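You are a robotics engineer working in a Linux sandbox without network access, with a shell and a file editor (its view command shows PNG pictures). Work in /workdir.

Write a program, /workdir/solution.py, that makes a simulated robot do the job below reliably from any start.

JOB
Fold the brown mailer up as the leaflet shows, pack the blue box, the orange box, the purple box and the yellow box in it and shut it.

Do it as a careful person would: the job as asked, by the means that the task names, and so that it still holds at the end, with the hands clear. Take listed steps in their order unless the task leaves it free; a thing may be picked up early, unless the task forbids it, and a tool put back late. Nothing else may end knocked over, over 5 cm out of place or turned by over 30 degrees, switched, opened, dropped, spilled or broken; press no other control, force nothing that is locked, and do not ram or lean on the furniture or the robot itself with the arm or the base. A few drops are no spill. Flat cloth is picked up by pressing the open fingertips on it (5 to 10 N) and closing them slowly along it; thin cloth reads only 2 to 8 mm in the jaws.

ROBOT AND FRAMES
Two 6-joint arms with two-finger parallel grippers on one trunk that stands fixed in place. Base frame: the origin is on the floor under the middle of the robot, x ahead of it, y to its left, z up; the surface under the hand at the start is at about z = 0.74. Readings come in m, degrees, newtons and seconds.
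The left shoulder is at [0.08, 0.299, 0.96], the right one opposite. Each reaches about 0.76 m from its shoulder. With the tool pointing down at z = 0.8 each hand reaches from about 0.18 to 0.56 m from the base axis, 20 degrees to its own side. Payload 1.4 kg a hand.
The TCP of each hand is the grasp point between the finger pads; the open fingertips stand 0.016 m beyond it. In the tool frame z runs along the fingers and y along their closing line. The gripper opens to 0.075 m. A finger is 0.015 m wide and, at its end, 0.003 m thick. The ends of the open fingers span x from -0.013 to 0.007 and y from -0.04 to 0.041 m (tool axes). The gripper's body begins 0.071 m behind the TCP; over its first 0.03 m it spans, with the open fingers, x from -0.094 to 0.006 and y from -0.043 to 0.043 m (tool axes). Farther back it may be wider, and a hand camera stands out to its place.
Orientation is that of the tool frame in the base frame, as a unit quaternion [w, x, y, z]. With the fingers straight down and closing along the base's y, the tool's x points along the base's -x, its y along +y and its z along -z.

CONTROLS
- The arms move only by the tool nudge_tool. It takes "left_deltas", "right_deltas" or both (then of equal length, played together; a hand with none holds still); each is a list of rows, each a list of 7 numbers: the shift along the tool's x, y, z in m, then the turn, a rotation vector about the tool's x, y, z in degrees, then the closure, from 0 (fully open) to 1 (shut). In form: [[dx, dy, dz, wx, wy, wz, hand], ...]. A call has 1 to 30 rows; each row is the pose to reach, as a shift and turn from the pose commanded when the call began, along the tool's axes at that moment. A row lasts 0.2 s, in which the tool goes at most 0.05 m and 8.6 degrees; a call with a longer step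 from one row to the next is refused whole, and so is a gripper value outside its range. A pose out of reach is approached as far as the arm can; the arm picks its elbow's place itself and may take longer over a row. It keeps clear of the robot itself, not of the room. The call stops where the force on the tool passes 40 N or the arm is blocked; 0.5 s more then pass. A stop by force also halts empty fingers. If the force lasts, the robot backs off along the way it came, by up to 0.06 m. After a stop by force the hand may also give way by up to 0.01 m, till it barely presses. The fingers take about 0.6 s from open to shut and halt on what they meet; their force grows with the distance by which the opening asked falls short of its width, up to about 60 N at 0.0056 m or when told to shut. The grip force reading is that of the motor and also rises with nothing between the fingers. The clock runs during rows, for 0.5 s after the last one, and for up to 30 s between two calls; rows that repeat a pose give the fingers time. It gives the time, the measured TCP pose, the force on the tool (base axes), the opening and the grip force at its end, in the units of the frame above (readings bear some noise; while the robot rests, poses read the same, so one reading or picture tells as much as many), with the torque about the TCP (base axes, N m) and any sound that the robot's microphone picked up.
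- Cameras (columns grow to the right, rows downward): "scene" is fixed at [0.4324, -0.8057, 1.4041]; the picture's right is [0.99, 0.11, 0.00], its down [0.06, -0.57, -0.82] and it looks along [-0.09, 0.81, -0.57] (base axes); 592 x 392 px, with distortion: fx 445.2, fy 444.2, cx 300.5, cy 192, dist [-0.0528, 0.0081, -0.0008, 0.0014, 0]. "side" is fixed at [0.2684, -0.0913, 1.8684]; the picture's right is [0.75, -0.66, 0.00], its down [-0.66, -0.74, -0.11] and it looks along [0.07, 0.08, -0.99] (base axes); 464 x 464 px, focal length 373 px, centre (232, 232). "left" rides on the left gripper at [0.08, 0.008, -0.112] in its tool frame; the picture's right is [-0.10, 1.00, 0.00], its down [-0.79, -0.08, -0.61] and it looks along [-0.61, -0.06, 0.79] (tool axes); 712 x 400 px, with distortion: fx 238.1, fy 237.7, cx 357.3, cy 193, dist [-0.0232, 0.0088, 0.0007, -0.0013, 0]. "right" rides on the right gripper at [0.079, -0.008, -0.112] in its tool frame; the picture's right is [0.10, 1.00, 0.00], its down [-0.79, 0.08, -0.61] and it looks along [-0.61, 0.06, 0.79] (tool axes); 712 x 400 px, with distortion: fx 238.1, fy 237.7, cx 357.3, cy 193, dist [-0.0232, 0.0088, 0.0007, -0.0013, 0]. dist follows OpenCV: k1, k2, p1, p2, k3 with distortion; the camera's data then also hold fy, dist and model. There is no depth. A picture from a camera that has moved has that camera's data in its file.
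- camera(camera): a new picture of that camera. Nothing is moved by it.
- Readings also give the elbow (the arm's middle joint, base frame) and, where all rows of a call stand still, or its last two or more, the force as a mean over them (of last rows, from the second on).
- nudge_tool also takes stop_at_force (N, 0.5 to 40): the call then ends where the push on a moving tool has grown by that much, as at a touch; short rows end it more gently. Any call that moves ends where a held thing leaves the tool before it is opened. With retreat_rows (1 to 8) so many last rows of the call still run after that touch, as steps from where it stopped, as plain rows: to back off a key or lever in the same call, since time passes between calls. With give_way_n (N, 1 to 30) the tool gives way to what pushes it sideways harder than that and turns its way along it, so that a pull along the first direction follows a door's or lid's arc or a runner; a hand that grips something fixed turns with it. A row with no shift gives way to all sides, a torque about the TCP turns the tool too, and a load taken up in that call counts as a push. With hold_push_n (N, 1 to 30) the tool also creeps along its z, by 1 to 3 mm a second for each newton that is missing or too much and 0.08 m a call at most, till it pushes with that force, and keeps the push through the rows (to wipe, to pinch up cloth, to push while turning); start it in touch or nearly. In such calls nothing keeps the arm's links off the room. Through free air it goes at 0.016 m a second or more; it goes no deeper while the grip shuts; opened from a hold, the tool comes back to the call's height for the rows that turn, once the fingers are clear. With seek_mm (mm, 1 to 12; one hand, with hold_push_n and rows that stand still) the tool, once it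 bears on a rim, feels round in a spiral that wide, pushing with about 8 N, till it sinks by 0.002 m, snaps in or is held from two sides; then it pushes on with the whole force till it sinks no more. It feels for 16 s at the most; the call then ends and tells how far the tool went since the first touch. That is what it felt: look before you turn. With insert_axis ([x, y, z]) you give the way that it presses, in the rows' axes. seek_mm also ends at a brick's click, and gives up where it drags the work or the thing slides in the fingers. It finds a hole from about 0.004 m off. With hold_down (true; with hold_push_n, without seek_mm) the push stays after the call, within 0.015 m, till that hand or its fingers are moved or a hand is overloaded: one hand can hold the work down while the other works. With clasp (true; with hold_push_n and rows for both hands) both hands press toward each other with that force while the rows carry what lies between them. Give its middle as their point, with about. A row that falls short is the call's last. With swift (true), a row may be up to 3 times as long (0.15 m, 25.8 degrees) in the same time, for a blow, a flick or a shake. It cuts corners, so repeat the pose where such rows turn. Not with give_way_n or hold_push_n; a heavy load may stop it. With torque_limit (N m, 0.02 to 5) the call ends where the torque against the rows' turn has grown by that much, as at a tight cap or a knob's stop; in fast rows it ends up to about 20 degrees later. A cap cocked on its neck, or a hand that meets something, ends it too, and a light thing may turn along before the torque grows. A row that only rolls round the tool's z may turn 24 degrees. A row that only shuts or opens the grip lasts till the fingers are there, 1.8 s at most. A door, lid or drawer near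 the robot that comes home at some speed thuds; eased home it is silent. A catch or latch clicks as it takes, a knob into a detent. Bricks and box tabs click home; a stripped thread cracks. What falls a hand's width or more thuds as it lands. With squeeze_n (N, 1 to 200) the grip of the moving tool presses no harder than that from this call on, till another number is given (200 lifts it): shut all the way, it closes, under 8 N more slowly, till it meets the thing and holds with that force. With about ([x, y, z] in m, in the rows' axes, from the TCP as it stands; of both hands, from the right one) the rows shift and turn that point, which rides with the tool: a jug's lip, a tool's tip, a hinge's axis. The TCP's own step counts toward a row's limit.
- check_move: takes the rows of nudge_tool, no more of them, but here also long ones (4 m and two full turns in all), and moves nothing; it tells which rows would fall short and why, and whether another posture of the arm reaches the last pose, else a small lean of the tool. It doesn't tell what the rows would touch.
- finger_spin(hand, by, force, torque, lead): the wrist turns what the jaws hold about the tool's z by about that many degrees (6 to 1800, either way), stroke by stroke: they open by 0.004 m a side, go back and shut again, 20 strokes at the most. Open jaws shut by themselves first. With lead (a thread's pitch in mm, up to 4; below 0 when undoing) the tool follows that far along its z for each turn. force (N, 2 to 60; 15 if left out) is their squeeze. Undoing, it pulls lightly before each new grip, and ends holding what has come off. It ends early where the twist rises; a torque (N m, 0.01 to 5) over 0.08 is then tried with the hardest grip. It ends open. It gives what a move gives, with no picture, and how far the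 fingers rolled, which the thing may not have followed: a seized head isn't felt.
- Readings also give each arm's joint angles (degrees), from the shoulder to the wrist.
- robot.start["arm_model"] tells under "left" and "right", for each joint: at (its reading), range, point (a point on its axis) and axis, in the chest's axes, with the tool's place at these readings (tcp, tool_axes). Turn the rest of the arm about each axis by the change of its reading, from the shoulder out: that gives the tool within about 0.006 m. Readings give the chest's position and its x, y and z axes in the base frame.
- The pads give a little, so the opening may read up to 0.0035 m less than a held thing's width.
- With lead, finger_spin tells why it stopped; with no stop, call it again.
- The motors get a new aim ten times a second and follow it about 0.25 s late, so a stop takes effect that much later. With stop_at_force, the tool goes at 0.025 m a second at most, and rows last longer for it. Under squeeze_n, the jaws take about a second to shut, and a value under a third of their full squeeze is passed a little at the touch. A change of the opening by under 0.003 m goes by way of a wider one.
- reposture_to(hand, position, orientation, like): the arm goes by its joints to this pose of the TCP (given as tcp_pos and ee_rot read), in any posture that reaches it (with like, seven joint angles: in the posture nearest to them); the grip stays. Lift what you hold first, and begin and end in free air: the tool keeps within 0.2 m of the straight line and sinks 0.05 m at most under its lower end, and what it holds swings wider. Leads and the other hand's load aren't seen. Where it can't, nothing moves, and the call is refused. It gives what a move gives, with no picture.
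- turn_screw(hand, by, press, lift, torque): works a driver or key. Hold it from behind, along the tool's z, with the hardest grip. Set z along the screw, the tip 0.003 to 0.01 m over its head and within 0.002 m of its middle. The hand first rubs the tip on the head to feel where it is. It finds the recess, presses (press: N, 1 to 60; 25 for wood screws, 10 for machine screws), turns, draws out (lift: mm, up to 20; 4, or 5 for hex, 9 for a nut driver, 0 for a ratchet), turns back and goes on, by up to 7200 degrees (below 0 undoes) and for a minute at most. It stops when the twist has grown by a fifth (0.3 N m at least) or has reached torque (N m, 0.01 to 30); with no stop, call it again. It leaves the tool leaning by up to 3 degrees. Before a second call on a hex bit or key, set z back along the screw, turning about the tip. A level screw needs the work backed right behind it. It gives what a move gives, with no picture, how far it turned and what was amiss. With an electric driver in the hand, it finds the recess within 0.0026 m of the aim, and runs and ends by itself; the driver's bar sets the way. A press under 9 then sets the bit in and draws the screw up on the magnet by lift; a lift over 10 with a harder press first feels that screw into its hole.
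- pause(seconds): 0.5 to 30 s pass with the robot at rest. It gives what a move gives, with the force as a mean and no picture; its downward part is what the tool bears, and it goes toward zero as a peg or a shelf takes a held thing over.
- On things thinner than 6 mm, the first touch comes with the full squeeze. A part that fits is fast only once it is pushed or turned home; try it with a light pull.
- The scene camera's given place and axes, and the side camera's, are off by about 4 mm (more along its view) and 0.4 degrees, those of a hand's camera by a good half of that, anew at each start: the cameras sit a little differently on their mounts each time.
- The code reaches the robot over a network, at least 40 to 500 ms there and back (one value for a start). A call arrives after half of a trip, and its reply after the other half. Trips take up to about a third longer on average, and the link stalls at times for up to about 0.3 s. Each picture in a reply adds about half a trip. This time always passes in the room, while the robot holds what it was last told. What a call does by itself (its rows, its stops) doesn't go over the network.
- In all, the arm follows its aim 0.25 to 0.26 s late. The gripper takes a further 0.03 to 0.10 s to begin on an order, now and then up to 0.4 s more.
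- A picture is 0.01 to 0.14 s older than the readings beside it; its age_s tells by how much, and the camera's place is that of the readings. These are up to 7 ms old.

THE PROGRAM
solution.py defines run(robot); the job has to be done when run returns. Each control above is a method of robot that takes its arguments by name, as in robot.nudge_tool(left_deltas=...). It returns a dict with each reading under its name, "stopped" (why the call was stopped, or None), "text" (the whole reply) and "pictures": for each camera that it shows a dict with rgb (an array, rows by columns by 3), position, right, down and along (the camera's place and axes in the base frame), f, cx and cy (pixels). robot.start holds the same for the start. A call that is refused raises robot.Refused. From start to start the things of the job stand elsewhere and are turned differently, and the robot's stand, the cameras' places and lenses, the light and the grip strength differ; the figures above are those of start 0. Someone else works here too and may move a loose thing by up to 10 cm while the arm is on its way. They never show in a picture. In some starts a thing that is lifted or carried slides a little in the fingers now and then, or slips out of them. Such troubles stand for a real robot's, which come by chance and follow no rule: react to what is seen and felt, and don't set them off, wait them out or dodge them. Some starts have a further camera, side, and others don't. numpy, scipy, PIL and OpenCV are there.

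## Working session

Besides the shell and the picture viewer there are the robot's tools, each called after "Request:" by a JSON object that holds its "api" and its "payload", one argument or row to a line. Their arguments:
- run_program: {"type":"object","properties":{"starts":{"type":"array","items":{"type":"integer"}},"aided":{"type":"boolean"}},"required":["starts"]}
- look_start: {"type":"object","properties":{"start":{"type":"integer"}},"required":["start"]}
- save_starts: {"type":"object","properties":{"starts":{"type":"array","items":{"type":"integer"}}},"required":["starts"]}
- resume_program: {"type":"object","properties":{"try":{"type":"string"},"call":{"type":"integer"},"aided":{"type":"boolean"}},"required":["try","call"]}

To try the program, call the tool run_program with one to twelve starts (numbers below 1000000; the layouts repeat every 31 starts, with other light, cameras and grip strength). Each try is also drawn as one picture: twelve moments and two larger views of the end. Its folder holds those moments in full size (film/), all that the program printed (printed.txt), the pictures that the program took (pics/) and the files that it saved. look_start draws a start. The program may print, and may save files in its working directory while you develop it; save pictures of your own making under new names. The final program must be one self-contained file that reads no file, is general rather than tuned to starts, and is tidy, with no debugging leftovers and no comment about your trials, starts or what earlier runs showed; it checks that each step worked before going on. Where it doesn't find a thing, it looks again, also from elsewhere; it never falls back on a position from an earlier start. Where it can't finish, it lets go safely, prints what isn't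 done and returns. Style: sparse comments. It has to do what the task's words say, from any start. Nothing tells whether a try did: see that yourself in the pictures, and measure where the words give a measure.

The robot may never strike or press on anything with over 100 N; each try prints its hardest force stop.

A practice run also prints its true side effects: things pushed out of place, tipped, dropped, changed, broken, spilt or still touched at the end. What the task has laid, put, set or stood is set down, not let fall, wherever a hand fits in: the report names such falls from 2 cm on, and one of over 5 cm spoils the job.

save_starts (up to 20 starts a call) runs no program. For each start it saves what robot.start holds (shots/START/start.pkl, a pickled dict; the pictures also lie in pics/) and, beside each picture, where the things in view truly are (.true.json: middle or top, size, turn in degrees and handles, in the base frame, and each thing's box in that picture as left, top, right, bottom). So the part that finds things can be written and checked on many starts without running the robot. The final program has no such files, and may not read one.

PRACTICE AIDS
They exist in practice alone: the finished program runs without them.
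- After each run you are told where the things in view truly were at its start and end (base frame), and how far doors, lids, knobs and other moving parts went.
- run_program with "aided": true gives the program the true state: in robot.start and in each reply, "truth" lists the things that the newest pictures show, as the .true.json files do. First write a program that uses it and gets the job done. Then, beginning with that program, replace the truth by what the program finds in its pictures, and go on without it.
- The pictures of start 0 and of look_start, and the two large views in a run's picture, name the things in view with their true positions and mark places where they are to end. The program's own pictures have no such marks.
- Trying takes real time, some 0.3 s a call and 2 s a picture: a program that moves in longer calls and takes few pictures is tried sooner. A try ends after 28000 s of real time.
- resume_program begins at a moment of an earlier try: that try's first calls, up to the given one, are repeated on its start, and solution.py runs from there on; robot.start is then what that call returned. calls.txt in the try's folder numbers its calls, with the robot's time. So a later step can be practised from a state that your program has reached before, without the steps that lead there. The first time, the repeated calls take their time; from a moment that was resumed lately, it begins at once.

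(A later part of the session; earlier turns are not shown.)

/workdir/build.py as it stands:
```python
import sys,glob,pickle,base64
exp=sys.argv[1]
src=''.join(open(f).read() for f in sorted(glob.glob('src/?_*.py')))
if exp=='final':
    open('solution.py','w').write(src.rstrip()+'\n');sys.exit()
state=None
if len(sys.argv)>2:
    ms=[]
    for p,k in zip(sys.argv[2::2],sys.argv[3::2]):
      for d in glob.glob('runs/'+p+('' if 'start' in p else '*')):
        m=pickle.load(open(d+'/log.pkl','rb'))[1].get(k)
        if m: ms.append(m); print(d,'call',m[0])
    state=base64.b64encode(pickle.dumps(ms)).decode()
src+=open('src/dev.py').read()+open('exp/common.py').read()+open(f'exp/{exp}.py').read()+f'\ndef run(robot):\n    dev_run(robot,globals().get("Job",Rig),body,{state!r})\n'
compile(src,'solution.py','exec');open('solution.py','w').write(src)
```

```bash
cd /workdir && cat src/g_carry.py src/dev.py exp/common.py exp/j3.py exp/d1.py; cat all an fl lg
```

```text
# ---------------------------------------------------------------- handling the boxes

CHEST = vec(-0.08, -0.44, 0.80), vec(0.168, 0.44, 0.85)
GRIP_DEPTH = 14 * MM
SQUEEZE = 35
MIDDLE = vec(0, 48, 0) * MM
# Inward corners of the blank's outline, each with the way to a free spot beside it.
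FRONT_NOOK, BACK_NOOK = (162, -64, 16, -16), (162, 64, 16, 16)
WING_NOOK, FLAP_NOOK = (116, 116, 22, 9), (95, 219, 18, 16)
NOOK_PAIRS = [(WING_NOOK, WING_NOOK), (WING_NOOK, FRONT_NOOK), (FRONT_NOOK, WING_NOOK), (FLAP_NOOK, FRONT_NOOK),
              (FRONT_NOOK, FLAP_NOOK), (BACK_NOOK, FRONT_NOOK), (FRONT_NOOK, BACK_NOOK)]
PARKING = [(0.365, 0.45), (0.485, 0.45), (0.40, 0.52), (0.50, 0.51), (0.31, 0.50)]
# In the mailer's frame: where across it a box goes down, where it ends, and how far toward the lid.
SLOTS = {"orange": (-38, -38, 23), "purple": (38, 38, 23), "blue": (-29, -29, -20), "yellow": (59, 51, -20)}
SURVEY = [(0.33, 0.42, 0.25, -90, 0), (0.40, 0.17, 0.27, -90, 15), (0.30, 0.27, 0.22, -90, -6)]


def hand_points(pose):
    """Points on the fingers, the rail that they run on, the camera and the wrist."""
    fingers = [(x, k * (pose.gap / 2 + back), -d) for d in (0, 12, 24, 36, 60) for k in (-1, 1)
               for x in (7, 0, -8 - 0.66 * d) for back in (0, 3 + 0.28 * d)]
    rail = [(x, y, z) for x in (-94, -44, 6) for y in (-43, 0, 43) for z in (-87, -101)]
    camera = [(x, y, z) for x in (50, 100) for y in (-20, 20) for z in (-115, -141)]
    wrist = [(x, y, -215) for x in (-78, -10) for y in (-34, 34)]
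    return vec(fingers + rail + camera + wrist) * MM @ pose.R.T + pose.p


def distance(points, low, high):
    return np.linalg.norm(np.maximum(0, np.maximum(low - points, points - high)), axis=1).min()


def box_centre(name, place):
    return vec(place[0], place[1], TABLE + BOXES[name][0][2] / 2 * MM)


def suits_packing(s, R):
    return abs(R[2, 0]) < 0.3 and abs(R[2, 1]) < 0.1 and R[0, 0] + s * R[1, 0] < 0


class Packer(Folder):
    def __init__(self, robot):
        super().__init__(robot)
        self.boxes = {}

    def feasible(self, s, *poses):
        """Whether the arm can go straight through these poses, clear of the table and its own chest."""
        arm, q = self.arm[s], self.arm[s].aim
        for pose in [poses[0]] + [a.toward(b, k / 4) for a, b in zip(poses, poses[1:]) for k in range(1, 5)]:
            points = hand_points(pose)
            if distance(points, *CHEST) < 0.033 or points[:, 2].min() < TABLE + min(0.001, pose.p[2] - TABLE - 0.007):
                return False
            q, miss = arm.solve(pose, q)
            if miss > 0.001:
                return False
        return True

    def clearance(self, points, skip=None):
        return min([distance((points - box_centre(name, place)) @ turn(Z, place[2]),
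                             *np.outer([-0.5, 0.5], BOXES[name][0]) * MM)
                    for name, place in self.boxes.items() if name != skip], default=1)

    def grasps(self, s, name, upright=False):
        """Pairs of approach and grasp, the most upright first."""
        (length, width, height), place = BOXES[name][0], self.boxes[name]
        options = [(abs(lean) + 2 * abs(skew) + 2.5 * abs(tilt) + 35 * (way % 2) + 200 * abs(along), way, lean, skew,
                    tilt, along) for way in range(4) for lean in (0, 12, 24, 35, 45, 51, -12, -24, -35)
                   for skew in (0, -12, 12, -24, 24) for tilt in (0, -10, 10, -20, 20) for along in (0, -0.25, 0.25)
                   if way % 2 == 0 or (length < OPEN - 10 and not (skew or along))]
        for _, way, lean, skew, tilt, along in sorted(options):
            R = attitude(place[2] + 90 * way + skew, lean, tilt)
            if upright and (way % 2 or not suits_packing(s, R)):
                continue
            p = box_centre(name, place) + turn(Z, place[2]) @ vec(along * length * MM, 0, height / 2 * MM - GRIP_DEPTH)
            gap = OPEN if way % 2 else min(OPEN, width + 20 + 0.6 * abs(skew) + 0.4 * abs(tilt))
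            grasp = Pose(p + R[:, 2] * [0.006, 0.006, 0], R, gap)
            approach = grasp.shifted(0.05 * Z - R[:, 2] * [0.03, 0.03, 0])
            if self.clearance(hand_points(grasp), name) > 0.004 and self.feasible(s, grasp, approach):
                yield approach, grasp

    def settle(self, s, pose, **options):
        """Goes to a pose in free air and makes up for where the soft joints come to rest."""
        self.go(s, pose, **options)
        error = self.arm[s].pose().p - pose.p
        return np.clip(-error, -0.01, 0.01)

    def holds(self, s, name):
        return self.arm[s].gap > BOXES[name][0][1] - 6

    def spot(self, names, views):
        """Updates the places of the boxes that these pictures show; gives the names of the others."""
        found = {name: find_box(name, views, self.belief.shape()) for name in names}
        self.boxes.update({name: place for name, place in found.items() if place is not None})
        return [name for name in names if found[name] is None]

    def search(self, name):
        for stand in SURVEY:
            self.both(lambda s: [above(s, *stand)])
            if not self.spot([name], self.views(-1, 1, *self.fixed)):
                return
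        raise Failed(f"the {name} box is nowhere to be seen")

    def aside(self, s):
        return above(s, 0.37, 0.34, 0.13)

    def rake(self, s, name):
        """Draws a box that no grasp reaches toward the middle of the arm's range."""
        size, centre = vec(BOXES[name][0]) * MM, box_centre(name, self.boxes[name])
        way = unit((vec(0.42, -0.3 * s, 0) - centre) * [1, 1, 0])
        behind = 0.5 / abs(way @ turn(Z, self.boxes[name][2]) / size).max()
        bearing = np.degrees(np.arctan2(centre[1] + 0.3 * s, centre[0] - 0.06))
        hands = [attitude(180, lean) for lean in (-15, -30, -45)] + [
            attitude(bearing - 90 * s, 0, -s * tilt) for tilt in (30, 50, 60, 68)]
        for margin, R in [(margin, R) for margin in (0.018, 0.008, -0.005) for R in hands]:
            start = Pose(centre - (behind + margin) * way + (size[2] / 2 - GRIP_DEPTH * R[2, 2] ** 2) * Z, R, 0,
                         np.r_[-2 * Z, 0, 0, 0])
            end = Pose(start.p + 0.08 * way, R, 0, start.push)
            if self.feasible(s, start.shifted(0.03 * Z), start, end):
                self.go(s, end.shifted(0.05 * Z), start.shifted(0.03 * Z))
                return self.go(s, start, end, end.shifted(0.05 * Z), step=8)

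    def pick(self, name):
        """Grips a box where a last look shows it; gives the side of the hand."""
        for _ in range(6):
            before = self.boxes[name]
            s = 1 if before[1] < 0 else -1
            self.go(s, self.aside(s))
            approach, grasp = next(self.grasps(s, name, True), None) or next(self.grasps(s, name), (None, None))
            if grasp:
                self.go(s, approach)
            else:
                self.rake(s, name)
            if not grasp or self.spot([name], self.views(s)):
                self.search(name)
                continue
            shift = box_centre(name, self.boxes[name]) - box_centre(name, before)
            twist = wrap(self.boxes[name][2] - before[2], 180)
            if np.linalg.norm(shift) > 0.015 or abs(twist) > 12:
                continue
            grasp = grasp.turned(box_centre(name, before), Z, twist).shifted(shift)
            grasp = grasp.shifted(self.settle(s, grasp.shifted(0.03 * Z), step=10))
            self.go(s, grasp.shifted(0.028 * Z), grasp, step=8)
            self.go(s, grasp.opened(0), wait=4, squeeze_n=SQUEEZE)
            if self.holds(s, name):
                self.boxes[name][2] += wrap(np.degrees(np.arctan2(*grasp.R[1::-1, 1])) - self.boxes[name][2], 90)
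                return s
            self.go(s, grasp, grasp, approach, squeeze_n=200)
        raise Failed(f"the {name} box could not be gripped")

    def set_down(self, s, pose, play):
        pose = pose.shifted(self.settle(s, pose.shifted(0.012 * Z), step=10))
        self.go(s, pose.shifted(-0.002 * Z), step=4)
        pose = pose.opened(min(OPEN, self.arm[s].gap + play))
        self.go(s, pose, wait=2, squeeze_n=200)
        self.go(s, pose.shifted(0.075 * Z), step=10)

    def park(self, s, name):
        """Sets a held box down at the side, out of the way of the folding."""
        held, centre = self.arm[s].pose().opened(0), box_centre(name, self.boxes[name])
        spots = [vec(x, -s * y, centre[2]) for x, y in PARKING]
        for spot in [spot for spot in spots if self.clearance(spot[None], name) > 0.058]:
            for yaw in (0, 180, 30, -30, 150, -150, 60, -60, 120, -120, 90, -90):
                down = held.turned(centre, Z, wrap(yaw - self.boxes[name][2])).shifted(spot - centre)
                way = [held.shifted(0.045 * Z), down.shifted(0.045 * Z)]
                if self.clearance(hand_points(down), name) > 0.015 and self.feasible(s, way[0].toward(way[1], 0.1),
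                                                                                    way[1], down):
                    self.go(s, *way, step=18)
                    if self.holds(s, name):
                        self.set_down(s, down, 14)
                        self.boxes[name] = vec(*spot[:2], yaw)
                    return self.go(s, self.aside(s), squeeze_n=200)
        raise Failed(f"there is no room to set the {name} box aside")

    def lower_in(self, s, name, middle, lean):
        """Lowers a held box into its place in the mailer and lets go, unless it meets something on the way."""
        entry, u, v = SLOTS[name]

        def at(u, v, bottom, tilt=0):
            pose = self.at(s, s * u, v, bottom + BOXES[name][0][2] / 2, 0, lean, tilt)
            return pose.shifted(-pose.R @ middle)
        tilt = -5 * (v > 0)
        self.go(s, at(s * 200, -15, 74), at(entry, -15, 74), step=18)
        fix = self.settle(s, at(entry, v, 66, tilt), step=10)
        for bottom in (42, 20, 6):
            self.go(s, at(entry, v, bottom, tilt).shifted(fix), step=6)
            if not self.holds(s, name) or self.arm[s].pose().p[2] > at(entry, v, bottom + 7, tilt).p[2]:
                self.go(s, at(entry, v, 74, tilt), at(entry, -15, 74), at(s * 215, -15, 74), step=15)
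                return False
        self.go(s, at(u, v, 6, tilt).shifted(fix), at(u, v, 2, tilt).shifted(fix), step=4)
        pose = self.arm[s].goal.opened(self.arm[s].gap + 8)
        self.go(s, pose, wait=2, squeeze_n=200)
        self.go(s, pose.shifted(0.05 * Z), at(u, -15, 70).opened(pose.gap), step=10)
        self.go(s, at(s * 170, -20, 80).opened(pose.gap))
        return True

    def poke(self, s, points):
        """Poses that lead the shut fingertips along points on the table. A slight lean would ride up on card."""
        for camera, lean, tilt in ((-90, 0, 0), (-50, 32, 0), (-60, 42, 0), (-60, 54, 0), (0, 0, 0), (0, 0, 14)):
            R = attitude(s * (camera - 90), lean, s * tilt)
            poses = [Pose(point - R[:, 0] * 0.003 * (lean > 0), R) for point in points]
            if self.feasible(s, poses[0].shifted(0.04 * Z), *poses, poses[-1].shifted(0.04 * Z)):
                return poses

    def cage(self, shift, twist, nearest):
        """Ways for the two hands to enter opposite nooks of the blank's outline and take it along."""
        shape = self.belief.shape()
        middle = shape.place(0, MIDDLE)
        for k, pair in [(k, pair) for pair in NOOK_PAIRS for k in (1, -1)]:
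            tracks = {}
            for s, (u, v, du, dv) in zip((-1, 1), pair):
                entry, nook = (shape.place(0, vec(k * s * (u + out * du), v + out * dv, 0) * MM) for out in (1, 0))
                tracks[s] = vec([entry] + [middle + share * shift + turn(Z, share * twist) @ (nook - middle)
                                           for share in (0, 0.2, 0.4, 0.6, 0.8, 0.95, 1)])
            if (tracks[-1] - tracks[1])[:, 1].min() > 0.08 and min(t[:, 0].min() for t in tracks.values()) > nearest:
                ways = {s: self.poke(s, track) for s, track in tracks.items()}
                if all(ways.values()) and min(cdist(hand_points(a), hand_points(b)).min()
                                              for a, b in zip(*ways.values())) > 0.07:
                    return ways

    def drag(self, ways):
        def at(s, i, clasp=3.0, pull=0 * X):
            inward = unit((ways[-s][i].p - ways[s][i].p) * [1, 1, 0])
            return Pose(ways[s][i].p, ways[s][i].R, 0, np.r_[pull + clasp * inward - 4.5 * Z, 0, 0, 0])
        self.both(lambda s: [ways[s][0].shifted(0.05 * Z), ways[s][0].shifted(0.012 * Z)])
        self.both(lambda s: [ways[s][0], at(s, 0, 0)], step=4)
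        self.both(lambda s: [at(s, 1, 2, 3.5 * unit(ways[s][1].p - ways[s][0].p))], step=4)
        seat = {s: arm.pose().p - ways[s][1].p for s, arm in self.arm.items()}
        spread = {s: (seat[s] - seat[-s]) / 2 for s in seat}
        pull = {s: 3 * unit(way[2].p - way[1].p) for s, way in ways.items()}
        for i in (2, 3, 4, 5, 6, 7, 7):
            self.both(lambda s: [at(s, i, pull=pull[s])], step=8)
            for s, arm in self.arm.items():
                pull[s] = np.clip(pull[s] + 130 * (ways[s][i].p + spread[s] - arm.pose().p) * [1, 1, 0], -6, 6)
        reached = {s: arm.pose().opened(0) for s, arm in self.arm.items()}
        away = {s: 0.01 * unit(reached[s].p - reached[-s].p) for s in reached}
        self.both(lambda s: [reached[s], reached[s].shifted(away[s] + 0.008 * Z), reached[s].shifted(away[s] + 0.05 * Z)],
                  step=10)
import sys, pickle, time, base64, traceback, zlib
np.set_printoptions(precision=1, suppress=True, linewidth=220)
SHORT = {'front wall':'F','back wall':'B','lid':'L','tuck flap':'T'}
for _s in ('left','right'):
    for _a,_b in (('front ear','fe'),('back ear','be'),('outer wall','o'),('wall top','t'),('inner wall','i'),('lid wing','w')): SHORT[_s+' '+_a]=_s[0]+_b
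KNOWN=('time_s','tcp_pos','ee_rot','contact_force','wrist_torque','finger_gap','finger_force','joint angles','elbow','chest','joints allow')
FING={}; BIAS=vec(.0025,-.0018,0)
class Dev:
    def __init__(s, robot):
        s.r=robot; s.start=robot.start; s.Refused=robot.Refused; s.n=0; s.log=[]; s.marks={}; s.rig=None; s.out=open('dev.txt','w'); s.truth=robot.start.get('truth',[]); s.views=[]; s.t0=time.time(); s.T={}; s.m0=99; s.A0={}; s.keep=s.out
        s.take(robot.start)
    def take(s,r):
        s.truth=r.get('truth',[])
        for t in s.truth: s.T[t['name']]=t
        s.A={SHORT[t['name'][13:]]:t['now'] for t in s.truth if 'now' in t}
        M=s.T.get('brown mailer')
        if M and M['tilt']<4:
            ev=turn(Z,M['yaw'])[:,1]
            for t in s.truth:
                k=SHORT.get(t['name'][13:],'')
                if k[1:] in('fe','be','w'):
                    a=vec(t['axis'])*(1 if k[0]=='l' else -1); g=np.degrees(np.arctan2(a[2],a@ev))
                    s.A.setdefault({'fe':'F','be':'B','w':'BL'}[k[1:]],((-g if k[1]=='f' else g)+60)%360-60)
    def say(s,*a): print(' '.join(map(str,a)).replace('-0 ','0 ').replace('-0)','0)'),file=s.out,flush=True)
    def tr(s):
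        ch={k:v for k,v in sorted(s.A.items()) if abs(v-s.A0.get(k,0))>1.5}; s.A0.update(ch); o=' '.join('%s%.0f'%kv for kv in ch.items())
        for t in s.truth:
            if t['name']=='brown mailer' and s.rig is not None:
                m=np.r_[s.rig.local(vec(t["centre"])+BIAS),wrap(t['yaw']-np.degrees(s.rig.belief['pose'][2]))]
                if abs(m-getattr(s,'m0',99)).max()>1.6: s.m0=m; o='M(%.0f %.0f %.0f y%.0f)%s '%(*m,' tilt%s'%t['tilt'] if t.get('tilt') else '')+o
        return o
    def __getattr__(s,name):
        f=getattr(s.r,name)
        def call(**kw):
            r=f(**kw); s.n+=1; s.take(r); known()
            s.log.append((s.n,name,kw,{k:v for k,v in r.items() if k!='pictures'},{k:(a.sent,a.aim) for k,a in s.rig.arm.items()},s.rig.belief.x.copy()))
            if name=='nudge_tool':
                o='%d'%s.n
                for k,a in s.rig.arm.items():
                    a.read(r)
                    if a.name+'_deltas' in kw:
                        P=a.pose(); k2=FING.get(k,0)*-k; g=s.rig.local(a.goal.p+k2*a.goal.R[:,1]*a.goal.gap/2*MM); p=s.rig.local(P.p+k2*P.R[:,1]*P.gap/2*MM); F=s.rig.local(a.force*MM)-s.rig.local(0*X)
                        o+=' %s(%.0f %.0f %.1f)e(%.0f %.0f %.0f)F(%.0f %.0f %.0f)g%.0f'%(a.name[0].upper(),*p,*(p-g),*F,a.gap)
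                o+=''.join(' MISS%.0f'%(a.miss*1000) for a in s.rig.arm.values() if a.name+'_deltas' in kw and a.miss>.002)
                ex=[l for l in r['text'].split('\n') if not any(k in l.split(':')[0] for k in KNOWN+('mean force',))]
                s.say(o,s.tr(),*ex)
            return r
        return call
    def mark(s,name):
        s.marks[name]=(s.n,dump(s.rig)); s.say('== mark',name,s.n,'real %.0f'%(time.time()-s.t0))
def plain(o):
    if isinstance(o,(Belief,Chain,Arm,Pose)): return ('@'+type(o).__name__,plain({k:v for k,v in o.__dict__.items() if not(isinstance(o,Arm) and k in('belief','chain'))}))
    if isinstance(o,dict): return {k:plain(v) for k,v in o.items()}
    return o
def unplain(o):
    if isinstance(o,tuple) and o and isinstance(o[0],str) and o[0][0]=='@':
        c=globals()[o[0][1:]]; x=c.__new__(c); x.__dict__.update(unplain(o[1])); return x
    if isinstance(o,dict): return {k:unplain(v) for k,v in o.items()}
    return o
def dump(rig): return zlib.compress(pickle.dumps(plain({k:v for k,v in rig.__dict__.items() if k not in('robot','heard')})))
def restore(cls,blob,robot):
    rig=cls.__new__(cls); rig.__dict__.update(unplain(pickle.loads(zlib.decompress(blob)))); rig.robot=robot; rig.heard=''
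    for a in rig.arm.values(): a.belief=rig.belief; a.chain=rig.belief.chains[a.name]
    return rig
def nm(n): return {'front':'F','back':'B','lid':'L','flap':'T'}.get(n,n) if isinstance(n,str) else 'lr'[n[1]>0]+''.join(w[0] for w in n[0].split())
def est(B): return ' '.join('%s%.0f(%.0f)'%(nm(n),B.angle(n),B.spread(n)) for n in NAMES if abs(B.angle(n))>1)
_view=Rig.view
def view(self,name,picture=None):
    v=_view(self,name,picture); d=dict(v.__dict__); d['rgb']=cv2.imencode('.png',v.rgb.astype(np.uint8))[1]
    D.views.append((D.n,d,dump(self),D.truth)); D.say('   pic#%d'%(len(D.views)-1),v.name,D.tr()); return v
Rig.view=view
_at=Rig.at
def at(self,s,u,v,w,camera,lean=0,tilt=0,gap=0,finger=0,push=(0,0,0)):
    FING[s]=finger; return _at(self,s,u,v,w,camera,lean,tilt,gap,finger,push)
Rig.at=at
def dev_run(robot,cls,body,state=None):
    global D
    D=Dev(robot)
    if state:
        D.n,D.rig=min([(n,restore(cls,b,D)) for n,b in pickle.loads(base64.b64decode(state))],key=lambda t:sum(abs(a.q-np.radians(robot.start[a.name+'_joint angles'])[a.chain.used]).sum() for a in t[1].arm.values()))
    else: D.rig=cls(D)
    try: body(D.rig)
    except Exception as e: D.out=D.keep; D.say('EXC',repr(e),[(f.name,f.lineno) for f in traceback.extract_tb(e.__traceback__)][1:])
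    D.mark('end'); pickle.dump((D.log,D.marks,D.views),open('log.pkl','wb'))
KN={}
def known():
    for k,v in D.A.items(): KN[k]=v
def instrument(*names):
    def wrapm(n):
        f=getattr(Job,n)
        def g(self,*a,**k):
            out=D.out; D.out=D.full; print('--',n,*a,file=D.full)
            try: res=f(self,*a,**k)
            finally:
                D.out=D.keep; ch={k:v for k,v in sorted(KN.items()) if abs(v-LASTA.get(k,0))>2 and k!='BL'}; LASTA.update(ch)
                if n!='observe': D.say(D.n,n,*[x*1000 if isinstance(x,np.ndarray) else '%.0f'%x if isinstance(x,float) else x for x in a if not isinstance(x,dict)],merr(self) if n!='park' else '',*['clicks %d'%self.heard.count('click')]*(n in('roll_side','press_side')),' '.join('%s%.0f'%kv for kv in ch.items()))
            if n=='observe': D.say('  |%d#%d %.2f'%(D.n,len(D.views)-1,self.agreement),' '.join('%s%+.0f'%(nm(p),self.belief.angle(p)-KN.get(nm(p),0)) for p in NAMES[1:] if abs(self.belief.angle(p)-KN.get(nm(p),0))>5)); D.marks[str(D.n)]=(D.n,dump(self))
            D.out=out; return res
        setattr(Job,n,g)
    D.full=open('full.txt','a'); globals()['LASTA']={}
    for n in names: wrapm(n)
def merr(r):
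    t=D.T.get('brown mailer')
    return 'M(%.0f %.0f %.0f)'%(*r.local(vec(t['centre']))[:2],wrap(t['yaw']-np.degrees(r.belief['pose'][2]))) if t else ''
def berr(r):
    return ' '.join('%s(%.0f %.0f %.0f)'%(k[0],*(b[:2]-D.T[k+' box']['centre'][:2])*1000,wrap(b[2]-D.T[k+' box']['yaw'],180)) for k,b in r.boxes.items() if k+' box' in D.T)
Arm.unsure=True
def mv(s,*p,**k):
    D.rig.go(s,*p,**k)
def mv2(f,**k):
    D.rig.both(f,**k)
def calib(r):
    if D.n: return
    B=r.belief
    V=[r.view(n,p) for n,p in r.robot.start['pictures'].items()]
    B.x[:3]=locate_blank([v for v in V if v.name in r.fixed])[0]
    for v in V: B.absorb(v)
    for a in [(130,-20,120,-80,0,10),(110,20,70,0,25),(110,30,80,45,18,-18),(90,0,50,-80,10,42),(130,20,60,-45,30)]:
        r.move({s:[r.at(s,*a)] for s in(-1,1)}); D.say(r.look(-1),r.look(1))
    D.say([np.degrees(B[h,'zero']) for h in HANDS],[B[h,'mount']*1000 for h in HANDS])
    D.mark('calib')
def now(n): return D.T['brown mailer '+n]['now'] if D.T else 0
def mute(): D.keep=D.out; D.out=open('full.txt','a')
def loud(*a): print(*a,file=getattr(D,'keep',None),flush=True)
def pin(r,s,u,v,N=18,cam=0,lean=35,gap=65):
    h=lambda w,N=0: r.at(s,u,v,w,cam,lean,0,gap,push=(0,0,-N))
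    mv(s,h(40),h(12)); mv(s,h(3),h(6,N),step=4)
def unpin(r,s,up=40):
    g=r.arm[s].goal; mv(s,g.shifted(0*Z),g.shifted(up*MM*Z),step=15)
def fix(r,o=(.0025,-.0018)):
    if D.T: t=D.T['brown mailer']; r.belief.x[:3]=t['centre'][0]+o[0],t['centre'][1]+o[1],np.radians(t["yaw"]-.2)
def snap(r,name,*who):
    r.move({s:[r.hover(s)] for s in who or(-1,1)}); mute()
    for n in(-1,1,'scene'): r.view(n)
    D.out=D.keep; D.mark(name)
def full():
    D.m0=99; return D.tr()+' '.join('%s%.0f'%kv for kv in sorted(getattr(D,'A0',{}).items()) if abs(kv[1]-LAST.get(kv[0],0))>2 and not LAST.update([kv]))
LAST={}
def boxed(r):
    E=r.belief.expect
    for n in NAMES[1:]:
        if n not in('lid','flap') and n[0]!='wing': E(n,90,2)
def q(f,*a,**k): mute(); f(*a,**k); D.out=D.keep; D.A0={}; D.m0=99; D.say(f.__name__,*a,D.tr())
def rep(r,s):
    if hasattr(D,'log'):
        a=[D.A.get('lr'[s>0]+k,0) for k in 'oti']; c=np.cumsum(a)
        D.say('    ',a,'tip %.1f %.1f'%(103.2+cos(c)@[55,6.9,56.3],1.5+sin(c)@[55,6.9,56.3]),D.log[-1][3][SIDE_NAME[s]+'_finger_force'],'gap %.1f tilt %.0f'%(r.arm[s].gap,s*np.degrees(np.arcsin(r.arm[s].pose().R[2,1]))))
        D.marks[str(D.n)]=(D.n,dump(r))
STOP="shut"
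STAGES=['survey','make_room','square_blank','make_handles','raise_walls','fold_ears','roll_sides','fold_lid','pack','shut']
def body(r):
    instrument('survey','drag','rake','raise_inner','observe','break_walls','lift_lid','fold_back','carry','fold_front','tuck_ears','square_walls','raise_outer','roll_side','press_side','fold_wing','fold_flap','lower_lid','tuck_flap','press_lid','seat_lid')
    def hook(n,post):
        f=getattr(Job,n)
        def g(self,*a):
            res=f(self,*a); print(D.n,n,post(res,*a),file=D.keep,flush=True); return res
        setattr(Job,n,g)
    def tb(name): return vec(D.T[name+' box']['centre'])
    def inh(res,s,name,g):
        P=r.arm[s].pose(); return '%s seen %s %.0f guess %s true %s'%(name,res[0]*1000,res[1],g*[1000,1000,1],(tb(name)-P.p)@P.R*1000) if D.T else ''
    def low(res,s,name,*a):
        if not D.T: return res
        M=D.T['brown mailer']; return '%s %s yaw %.0f'%(res,(tb(name)-vec(M['centre']))@turn(Z,M['yaw'])*1000,wrap(D.T[name+' box']['yaw']-M['yaw'],180))
    hook('lower_in',low); hook('let_go',lambda res:str(sys.exc_info()[1])[:70]); hook('search',lambda res,n:n)
    for n in STAGES[getattr(r,'stage',0):]:
        D.out=D.full; getattr(r,n)(); D.out=D.keep; r.stage=STAGES.index(n)+1; D.mark(n)
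        if n==STOP: break
def body(r):
    def obs(*c):
        for st in(r.lookout,r.hover): r.both(lambda s:[r.hover(s),st(s)])
        return [r.belief.angle(n) for n in c]
    r.observe=obs; r.fit=r.spot=r.views=lambda *a:[]; r.holds=lambda *a:1; r.in_hand=lambda s,n,g:(vec(g[0],0,g[1]),g[2])
    r.boxes={'orange':vec(.365,.45,0),'blue':vec(.485,.45,0),'purple':vec(.365,-.45,30),'yellow':vec(.485,-.45,0)}
    for n in ['make_handles','raise_walls','fold_ears','roll_sides','fold_lid','pack','shut']:
        def rs(s): r.heard='click click'; Job.roll_side(r,s)
        r.roll_side=rs; D.warn=0
        getattr(r,n)(); D.mark(n)
#!/bin/bash
p=${3:+runs/$3}; p=${p:-$(ls -d runs/* | tail -1 | cut -c1-8)}; for d in ${p}*; do echo "### $d"; grep -v '^   pic\|^[0-9]* [LR](\|^== mark' $d/dev.txt | sed -z 's/ *\n  |/ |/g' | tail -${1:-100} | cut -c1-${2:-170}; done; date +%T
#!/usr/bin/env python3
import sys,glob,re,collections
p=sys.argv[1] if len(sys.argv)>1 else sorted(glob.glob('runs/*'))[-1][5:8]
usual=dict(raise_inner=2,break_walls=1,lift_lid=1,fold_back=1,fold_front=1,tuck_ears=2,square_walls=1,raise_outer=2,roll_side=2,fold_wing=2,fold_flap=1,lower_in=4,lower_lid=1,tuck_flap=1,press_lid=1,seat_lid=1,survey=1)
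for d in sorted(glob.glob('runs/'+p+'*')):
    L=[l for l in open(d+'/dev.txt') if not l.startswith('   pic')]
    c=collections.Counter(l.split()[1] for l in L if re.match(r'\d+ [a-z]',l))
    print(d[9:],' '.join('%s×%d'%kv for kv in c.items() if usual.get(kv[0])!=kv[1]),'|',' '.join(re.sub(r'\s+',' ',l.split('lower_in')[1]).replace('True','').replace('.','').replace(' yaw ','').strip() for l in L if 'lower_in' in l and 'EXC' not in l),*[l.strip()[:110] for l in L if 'EXC' in l or 'let_go' in l or 'clicks' in l and 'clicks 2' not in l],sep=' ')
    for l in open(d+'/full.txt'):
        m=re.search(r'(the \w+ \w+ leant.*|heard: (?!click).*|stopped in.{50}|\w+ hand out of reach.{100})',l)
        if m: print('     ',l.split()[0],m[1][:140])
#!/bin/bash
# fl run from to
d=$(ls -d runs/${1}* | tail -1); awk -v a=$2 -v b=$3 '$1+0>=a && $1+0<=b' $d/full.txt | cut -c1-${4:-170}
#!/bin/bash
d=$(ls -d runs/${1}* | tail -1); cut -c1-${2:-190} $d/dev.txt
```

```bash
cd /workdir && for s in 0 1 6; do echo "## $s"; awk '/^-- lower_lid/{p=1} p' runs/096_start$s/full.txt | grep -v '^   pic' | head -24 | cut -c1-150; done; python3 build.py j3 096 pack
```

```text
## 0
-- lower_lid -1
553 L(-12 130 128.9)e(3 -1 4)F(1 1 1)g75  stops so far: 1, the hardest at 40 N
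554 L(-12 -16 98.6)e(3 7 3)F(2 4 1)g75 B91 BL153 L61 stops so far: 1, the hardest at 40 N
555 L(-16 22 172.8)e(-1 0 -4)F(-1 -2 -2)g75 BL121 L30 stops so far: 1, the hardest at 40 N
-- tuck_flap -1
556 L(-14 -16 159.7)e(1 -1 0)F(1 1 1)g39  stops so far: 1, the hardest at 40 N
557 L(-13 -39 80.9)e(2 6 4)F(1 0 2)g39 BL146 L55 T123 stops so far: 1, the hardest at 40 N
558 L(-12 -37 73.5)e(3 10 11)F(0 -2 4)g39 BL149 L58 T127 stops so far: 1, the hardest at 40 N
-- press_lid -1
559 L(-18 -18 73.4)e(-3 1 -3)F(-2 -2 -1)g55 BL174 F90 L82 T97 stops so far: 1, the hardest at 40 N
-- seat_lid -1
560 L(-15 -39 79.3)e(0 -2 -3)F(2 3 0)g55  stops so far: 1, the hardest at 40 N
561 L(-15 -46 57.7)e(0 -5 -1)F(0 0 11)g55 BL182 L91 T88 stops so far: 1, the hardest at 40 N
563 L(-14 -42 125.9)e(1 -2 -3)F(-1 1 -2)g55 ri98 stops so far: 1, the hardest at 40 N
564 R(100 0 139.5)e(0 0 -2)F(0 -1 -1)g0  stops so far: 1, the hardest at 40 N
-- observe lid
565 L(-160 -11 165.0)e(0 -1 0)F(0 -1 -1)g75 R(160 -11 165.5)e(0 -1 1)F(0 -5 -1)g75  stops so far: 1, the hardest at 40 N
568 L(-97 -46 128.6)e(0 -1 -1)F(-1 -1 -2)g75 R(98 -46 128.9)e(1 -1 -1)F(3 -2 -1)g75  stops so far: 1, the hardest at 40 N
571 L(-184 -24 110.0)e(1 1 0)F(1 -2 1)g50 R(185 -23 112.2)e(0 2 2)F(0 -2 2)g50  stops so far: 1, the hardest at 40 N
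572 L(-15 -18 100.7)e(0 -2 0)F(-3 -2 0)g55  stops so far: 1, the hardest at 40 N
-- seat_lid -1
573 L(-15 -38 79.6)e(0 -1 -2)F(2 4 1)g55  stops so far: 1, the hardest at 40 N
574 L(-21 -51 57.7)e(-6 -10 -1)F(0 0 13)g55  stops so far: 1, the hardest at 40 N
576 L(-16 -43 126.1)e(-1 -2 -2)F(1 2 -1)g55  stops so far: 1, the hardest at 40 N
## 1
-- lower_lid -1
518 L(-13 132 124.6)e(2 0 0)F(0 -1 2)g75 
519 L(-13 -12 100.4)e(2 10 5)F(3 4 3)g75 B91 BL150 L58 rt82
520 L(-16 20 173.4)e(-1 -1 -4)F(-1 -1 -2)g75 BL121 L29
-- tuck_flap -1
521 L(-14 -15 160.0)e(1 0 1)F(0 0 2)g39 ri96
522 L(-13 -33 84.1)e(2 11 8)F(1 0 2)g39 BL140 L49 T129
523 L(-12 -22 83.0)e(3 25 21)F(1 2 4)g38 BL134 L42 T133
-- press_lid -1
524 L(-12 25 91.9)e(3 44 16)F(-2 1 -1)g59 M(1 -12 2 y5) BL122 L31 T121 rt84
-- seat_lid -1
525 L(-16 3 93.9)e(-1 40 12)F(1 9 0)g53 M(0 -31 2 y14) BL121 T132 ri95
526 L(-14 0 80.9)e(1 41 22)F(-2 4 12)g59 M(1 -33 1 y15) BL139 L48 T138
528 L(-18 -14 105.8)e(-3 26 -23)F(-1 0 2)g55 M(2 -42 1 y20) BL120 L29 T126 stopped in row 10 (left hand): the held thing left the tool; the commanded 
529 L(-13 -38 124.1)e(2 3 -4)F(-1 0 -1)g55 R(98 -10 59.7)e(-2 -10 -2)F(-5 0 16)g0 M(3 -42 4 y20) tilt1 BL128 F91 L37 T95
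530 R(107 -2 132.4)e(7 -2 -10)F(0 -1 -2)g0 M(3 -42 1 y20) T92
-- observe lid
531 L(-158 -10 159.1)e(2 0 -6)F(0 -5 -2)g74 R(164 -12 160.0)e(4 -2 -5)F(0 -2 0)g75 M(-33 -17 1 y-2) BL121 L29 T87 lw81
536 L(-133 -53 121.6)e(-36 -8 -8)F(-8 -1 -1)g74 R(129 -50 121.5)e(32 -5 -9)F(7 -1 -1)g74 M(-1 -19 2 y1) T82 lw89
539 L(-184 -26 108.2)e(1 -1 -2)F(1 1 1)g50 R(186 -24 109.6)e(1 1 0)F(0 0 2)g50 
540 R(100 -1 68.5)e(0 -1 -2)F(1 1 2)g0 M(3 -2 1 y1) 
541 R(99 -2 59.5)e(-1 -2 -3)F(0 -1 8)g0 
542 R(100 -2 60.5)e(0 -2 -2)F(-2 1 17)g0 
-- tuck_flap -1
## 6
-- lower_lid -1
517 L(-16 134 123.7)e(-1 1 0)F(0 -1 2)g75 
518 L(-16 -16 98.8)e(-1 7 3)F(1 4 2)g75 B91 BL151 L60 ri98 rt81
519 L(-19 23 175.9)e(-4 2 -1)F(1 1 -2)g75 BL121 L29
-- tuck_flap -1
520 L(-14 -13 159.9)e(1 2 1)F(1 1 2)g39 
521 L(-15 -38 80.3)e(0 6 4)F(1 0 1)g39 BL145 L53 T126
522 L(-15 -36 70.7)e(0 10 9)F(0 -2 6)g39 BL149 L57 T129
-- press_lid -1
523 L(-11 7 86.2)e(4 26 10)F(1 3 1)g55 BL153 L61 T110 ri96 rt83
-- seat_lid -1
524 L(-11 -11 92.3)e(4 26 10)F(2 5 1)g55 BL154 L63 T76
525 L(-12 -26 65.1)e(3 15 7)F(0 2 12)g55 BL177 L86 T56
527 L(-20 -39 126.5)e(-5 1 -2)F(0 0 -1)g55 BL144 L53 T61
528 R(100 1 139.1)e(0 1 -3)F(1 0 -1)g0 
-- observe lid
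529 L(-160 -10 164.1)e(0 0 -1)F(1 -5 -2)g73 R(160 -11 165.0)e(0 -1 0)F(0 -3 -1)g75 
532 L(-99 -45 127.3)e(-2 0 -3)F(-1 -1 -1)g75 R(94 -48 132.5)e(-3 -3 2)F(2 -1 -1)g75 
535 L(-186 -20 108.3)e(-1 5 -2)F(1 0 1)g50 R(183 -24 111.0)e(-2 1 1)F(0 -2 1)g50 
536 R(98 -1 69.3)e(-2 -1 -1)F(1 -2 2)g0 
537 R(99 -1 58.7)e(-1 -1 -3)F(0 -2 9)g0 
538 R(96 -5 58.8)e(-4 -5 -3)F(-1 3 15)g0 
-- tuck_flap -1
539 L(-15 -14 160.3)e(0 1 1)F(0 1 2)g39 
runs/096_start9 call 512
runs/096_start6 call 513
runs/096_start5 call 510
runs/096_start3 call 542
runs/096_start8 call 537
runs/096_start0 call 549
runs/096_start1 call 514
runs/096_start2 call 527
```

```bash
cd /workdir && for s in 0 2 5 8; do echo "## $s"; awk '/^-- fold_front/{p=1} p' runs/096_start$s/full.txt | grep -v '^   pic' | head -10 | tail -7| cut -c1-190; done; grep -h 'fold_front' runs/096*/dev.txt | cut -c1-120;  grep -B2 'fold_front' runs/096*/dev.txt | grep '|' | cut -c1-80
```

```text
## 0
223 R(65 6 6.3)e(-1 -2 0)F(-1 2 16)g0 
224 L(-62 -119 24.3)e(0 -2 -1)F(1 -1 2)g45 
225 L(-61 -52 38.3)e(1 -20 1)F(-1 -10 3)g45 F95
226 L(-62 -46 38.6)e(0 -17 3)F(0 -3 2)g14 M(1 10 1 y-1) F100 stopped in row 7 (left hand): the held thing left the tool; the commanded pose is now the measured one
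227 L(-64 -55 37.9)e(-2 -26 2)F(0 0 -1)g11 R(62 11 9.8)e(-4 3 4)F(1 1 4)g0 M(0 13 1 y-2) F85 stopped in row 12 (left hand): the held thing left the tool; the commanded pose is now the measur
228 L(-65 -33 33.6)e(-3 -4 -2)F(0 -6 2)g11 R(64 6 5.5)e(-2 -2 -1)F(-1 2 18)g0 F112
229 L(-63 -25 29.6)e(-1 -9 12)F(0 -9 31)g16 F127
## 2
223 R(65 7 5.4)e(-1 -1 -1)F(-2 2 18)g0 
224 L(-65 -120 24.0)e(-3 -3 -1)F(0 -1 3)g45 
225 L(-62 -47 40.7)e(0 -16 4)F(-2 -9 4)g45 F101
226 L(-61 -25 36.3)e(1 4 1)F(1 1 2)g11 M(-1 4 1 y-2) F131 ro0
227 L(-60 -11 21.9)e(2 5 4)F(0 -5 24)g14 F161 lfe-75 rfe-75
229 L(-62 -69 89.3)e(0 1 -3)F(-1 -1 -2)g44 F96 lfe-45 rfe-45
230 R(66 7 81.8)e(0 -1 -4)F(0 1 -2)g0 
## 5
223 R(62 5 8.3)e(-4 -3 2)F(0 -1 17)g0 
224 L(-62 -119 24.9)e(0 -2 0)F(1 -1 2)g45 
225 L(-62 -50 40.2)e(0 -18 3)F(-1 -9 4)g45 M(3 6 1 y-1) F99
226 L(-61 -30 34.9)e(1 -1 -1)F(0 -1 3)g12 F129 lo0
227 L(-60 -20 25.8)e(2 -4 8)F(0 -5 28)g15 F150 lfe-36 rfe-36
229 L(-62 -73 91.3)e(0 -3 -1)F(-1 0 -1)g46 F96 lfe-44 rfe-44
230 R(66 7 84.1)e(0 -1 -2)F(0 0 -2)g0 
## 8
210 R(67 7 4.8)e(1 -1 -1)F(-2 1 14)g0 
211 L(-62 -118 23.2)e(0 -1 -1)F(0 0 2)g45 
212 L(-63 -50 38.2)e(-1 -18 1)F(-1 -7 3)g46 F94
213 L(-62 -46 38.8)e(0 -17 3)F(-1 -4 1)g14 M(-2 16 1 y-3) F97 stopped in row 7 (left hand): the held thing left the tool; the commanded pose is now the measured one
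214 L(-64 -25 33.5)e(-2 4 -2)F(0 -6 5)g13 R(66 8 4.4)e(0 0 -2)F(-1 0 16)g0 M(-3 19 1 y-4) F121
215 L(-61 -16 28.4)e(1 1 11)F(0 -6 28)g16 F138 lfe-6 rfe-6
217 L(-63 -61 88.1)e(-1 10 -4)F(-1 0 -2)g45 BL82 F83 lfe0 rfe-0
232 fold_front M(-2 11 -3) F76
248 fold_front M(-1 5 -1) F147 lfe-32 rfe-32
268 fold_front M(0 5 0) F97 lbe-42 lfe-45 rfe-45
233 fold_front M(-1 0 -2) F95 lfe-42 rfe-42
230 fold_front M(-3 2 -2) F96 lfe-45 rfe-45
262 fold_front M(-3 -4 -1) F96 lfe-45 rfe-45
230 fold_front M(1 4 -1) F96 lfe-44 rfe-44
230 fold_front M(-2 11 -3) F96 lfe-43 rfe-43
218 fold_front M(-5 17 -4) F83
237 fold_front M(-5 11 -1) F97 lfe-45 rfe-45
230 fold_front M(1 4 -2) F96 lfe-44 rfe-44
runs/096_start0/dev.txt-  |220#53 0.78 
runs/096_start0/dev.txt-  |241#57 0.74 lfe+18
runs/096_start0/dev.txt-  |258#61 0.70 
runs/096_start1/dev.txt-  |223#54 0.84 li+6
runs/096_start2/dev.txt-  |220#53 0.81 
runs/096_start3/dev.txt-  |252#61 0.81 
runs/096_start5/dev.txt-  |220#53 0.85 
runs/096_start6/dev.txt-  |220#53 0.78 ri+6
runs/096_start8/dev.txt-  |207#52 0.78 
runs/096_start8/dev.txt-  |227#56 0.73 
runs/096_start9/dev.txt-  |220#53 0.83 
```

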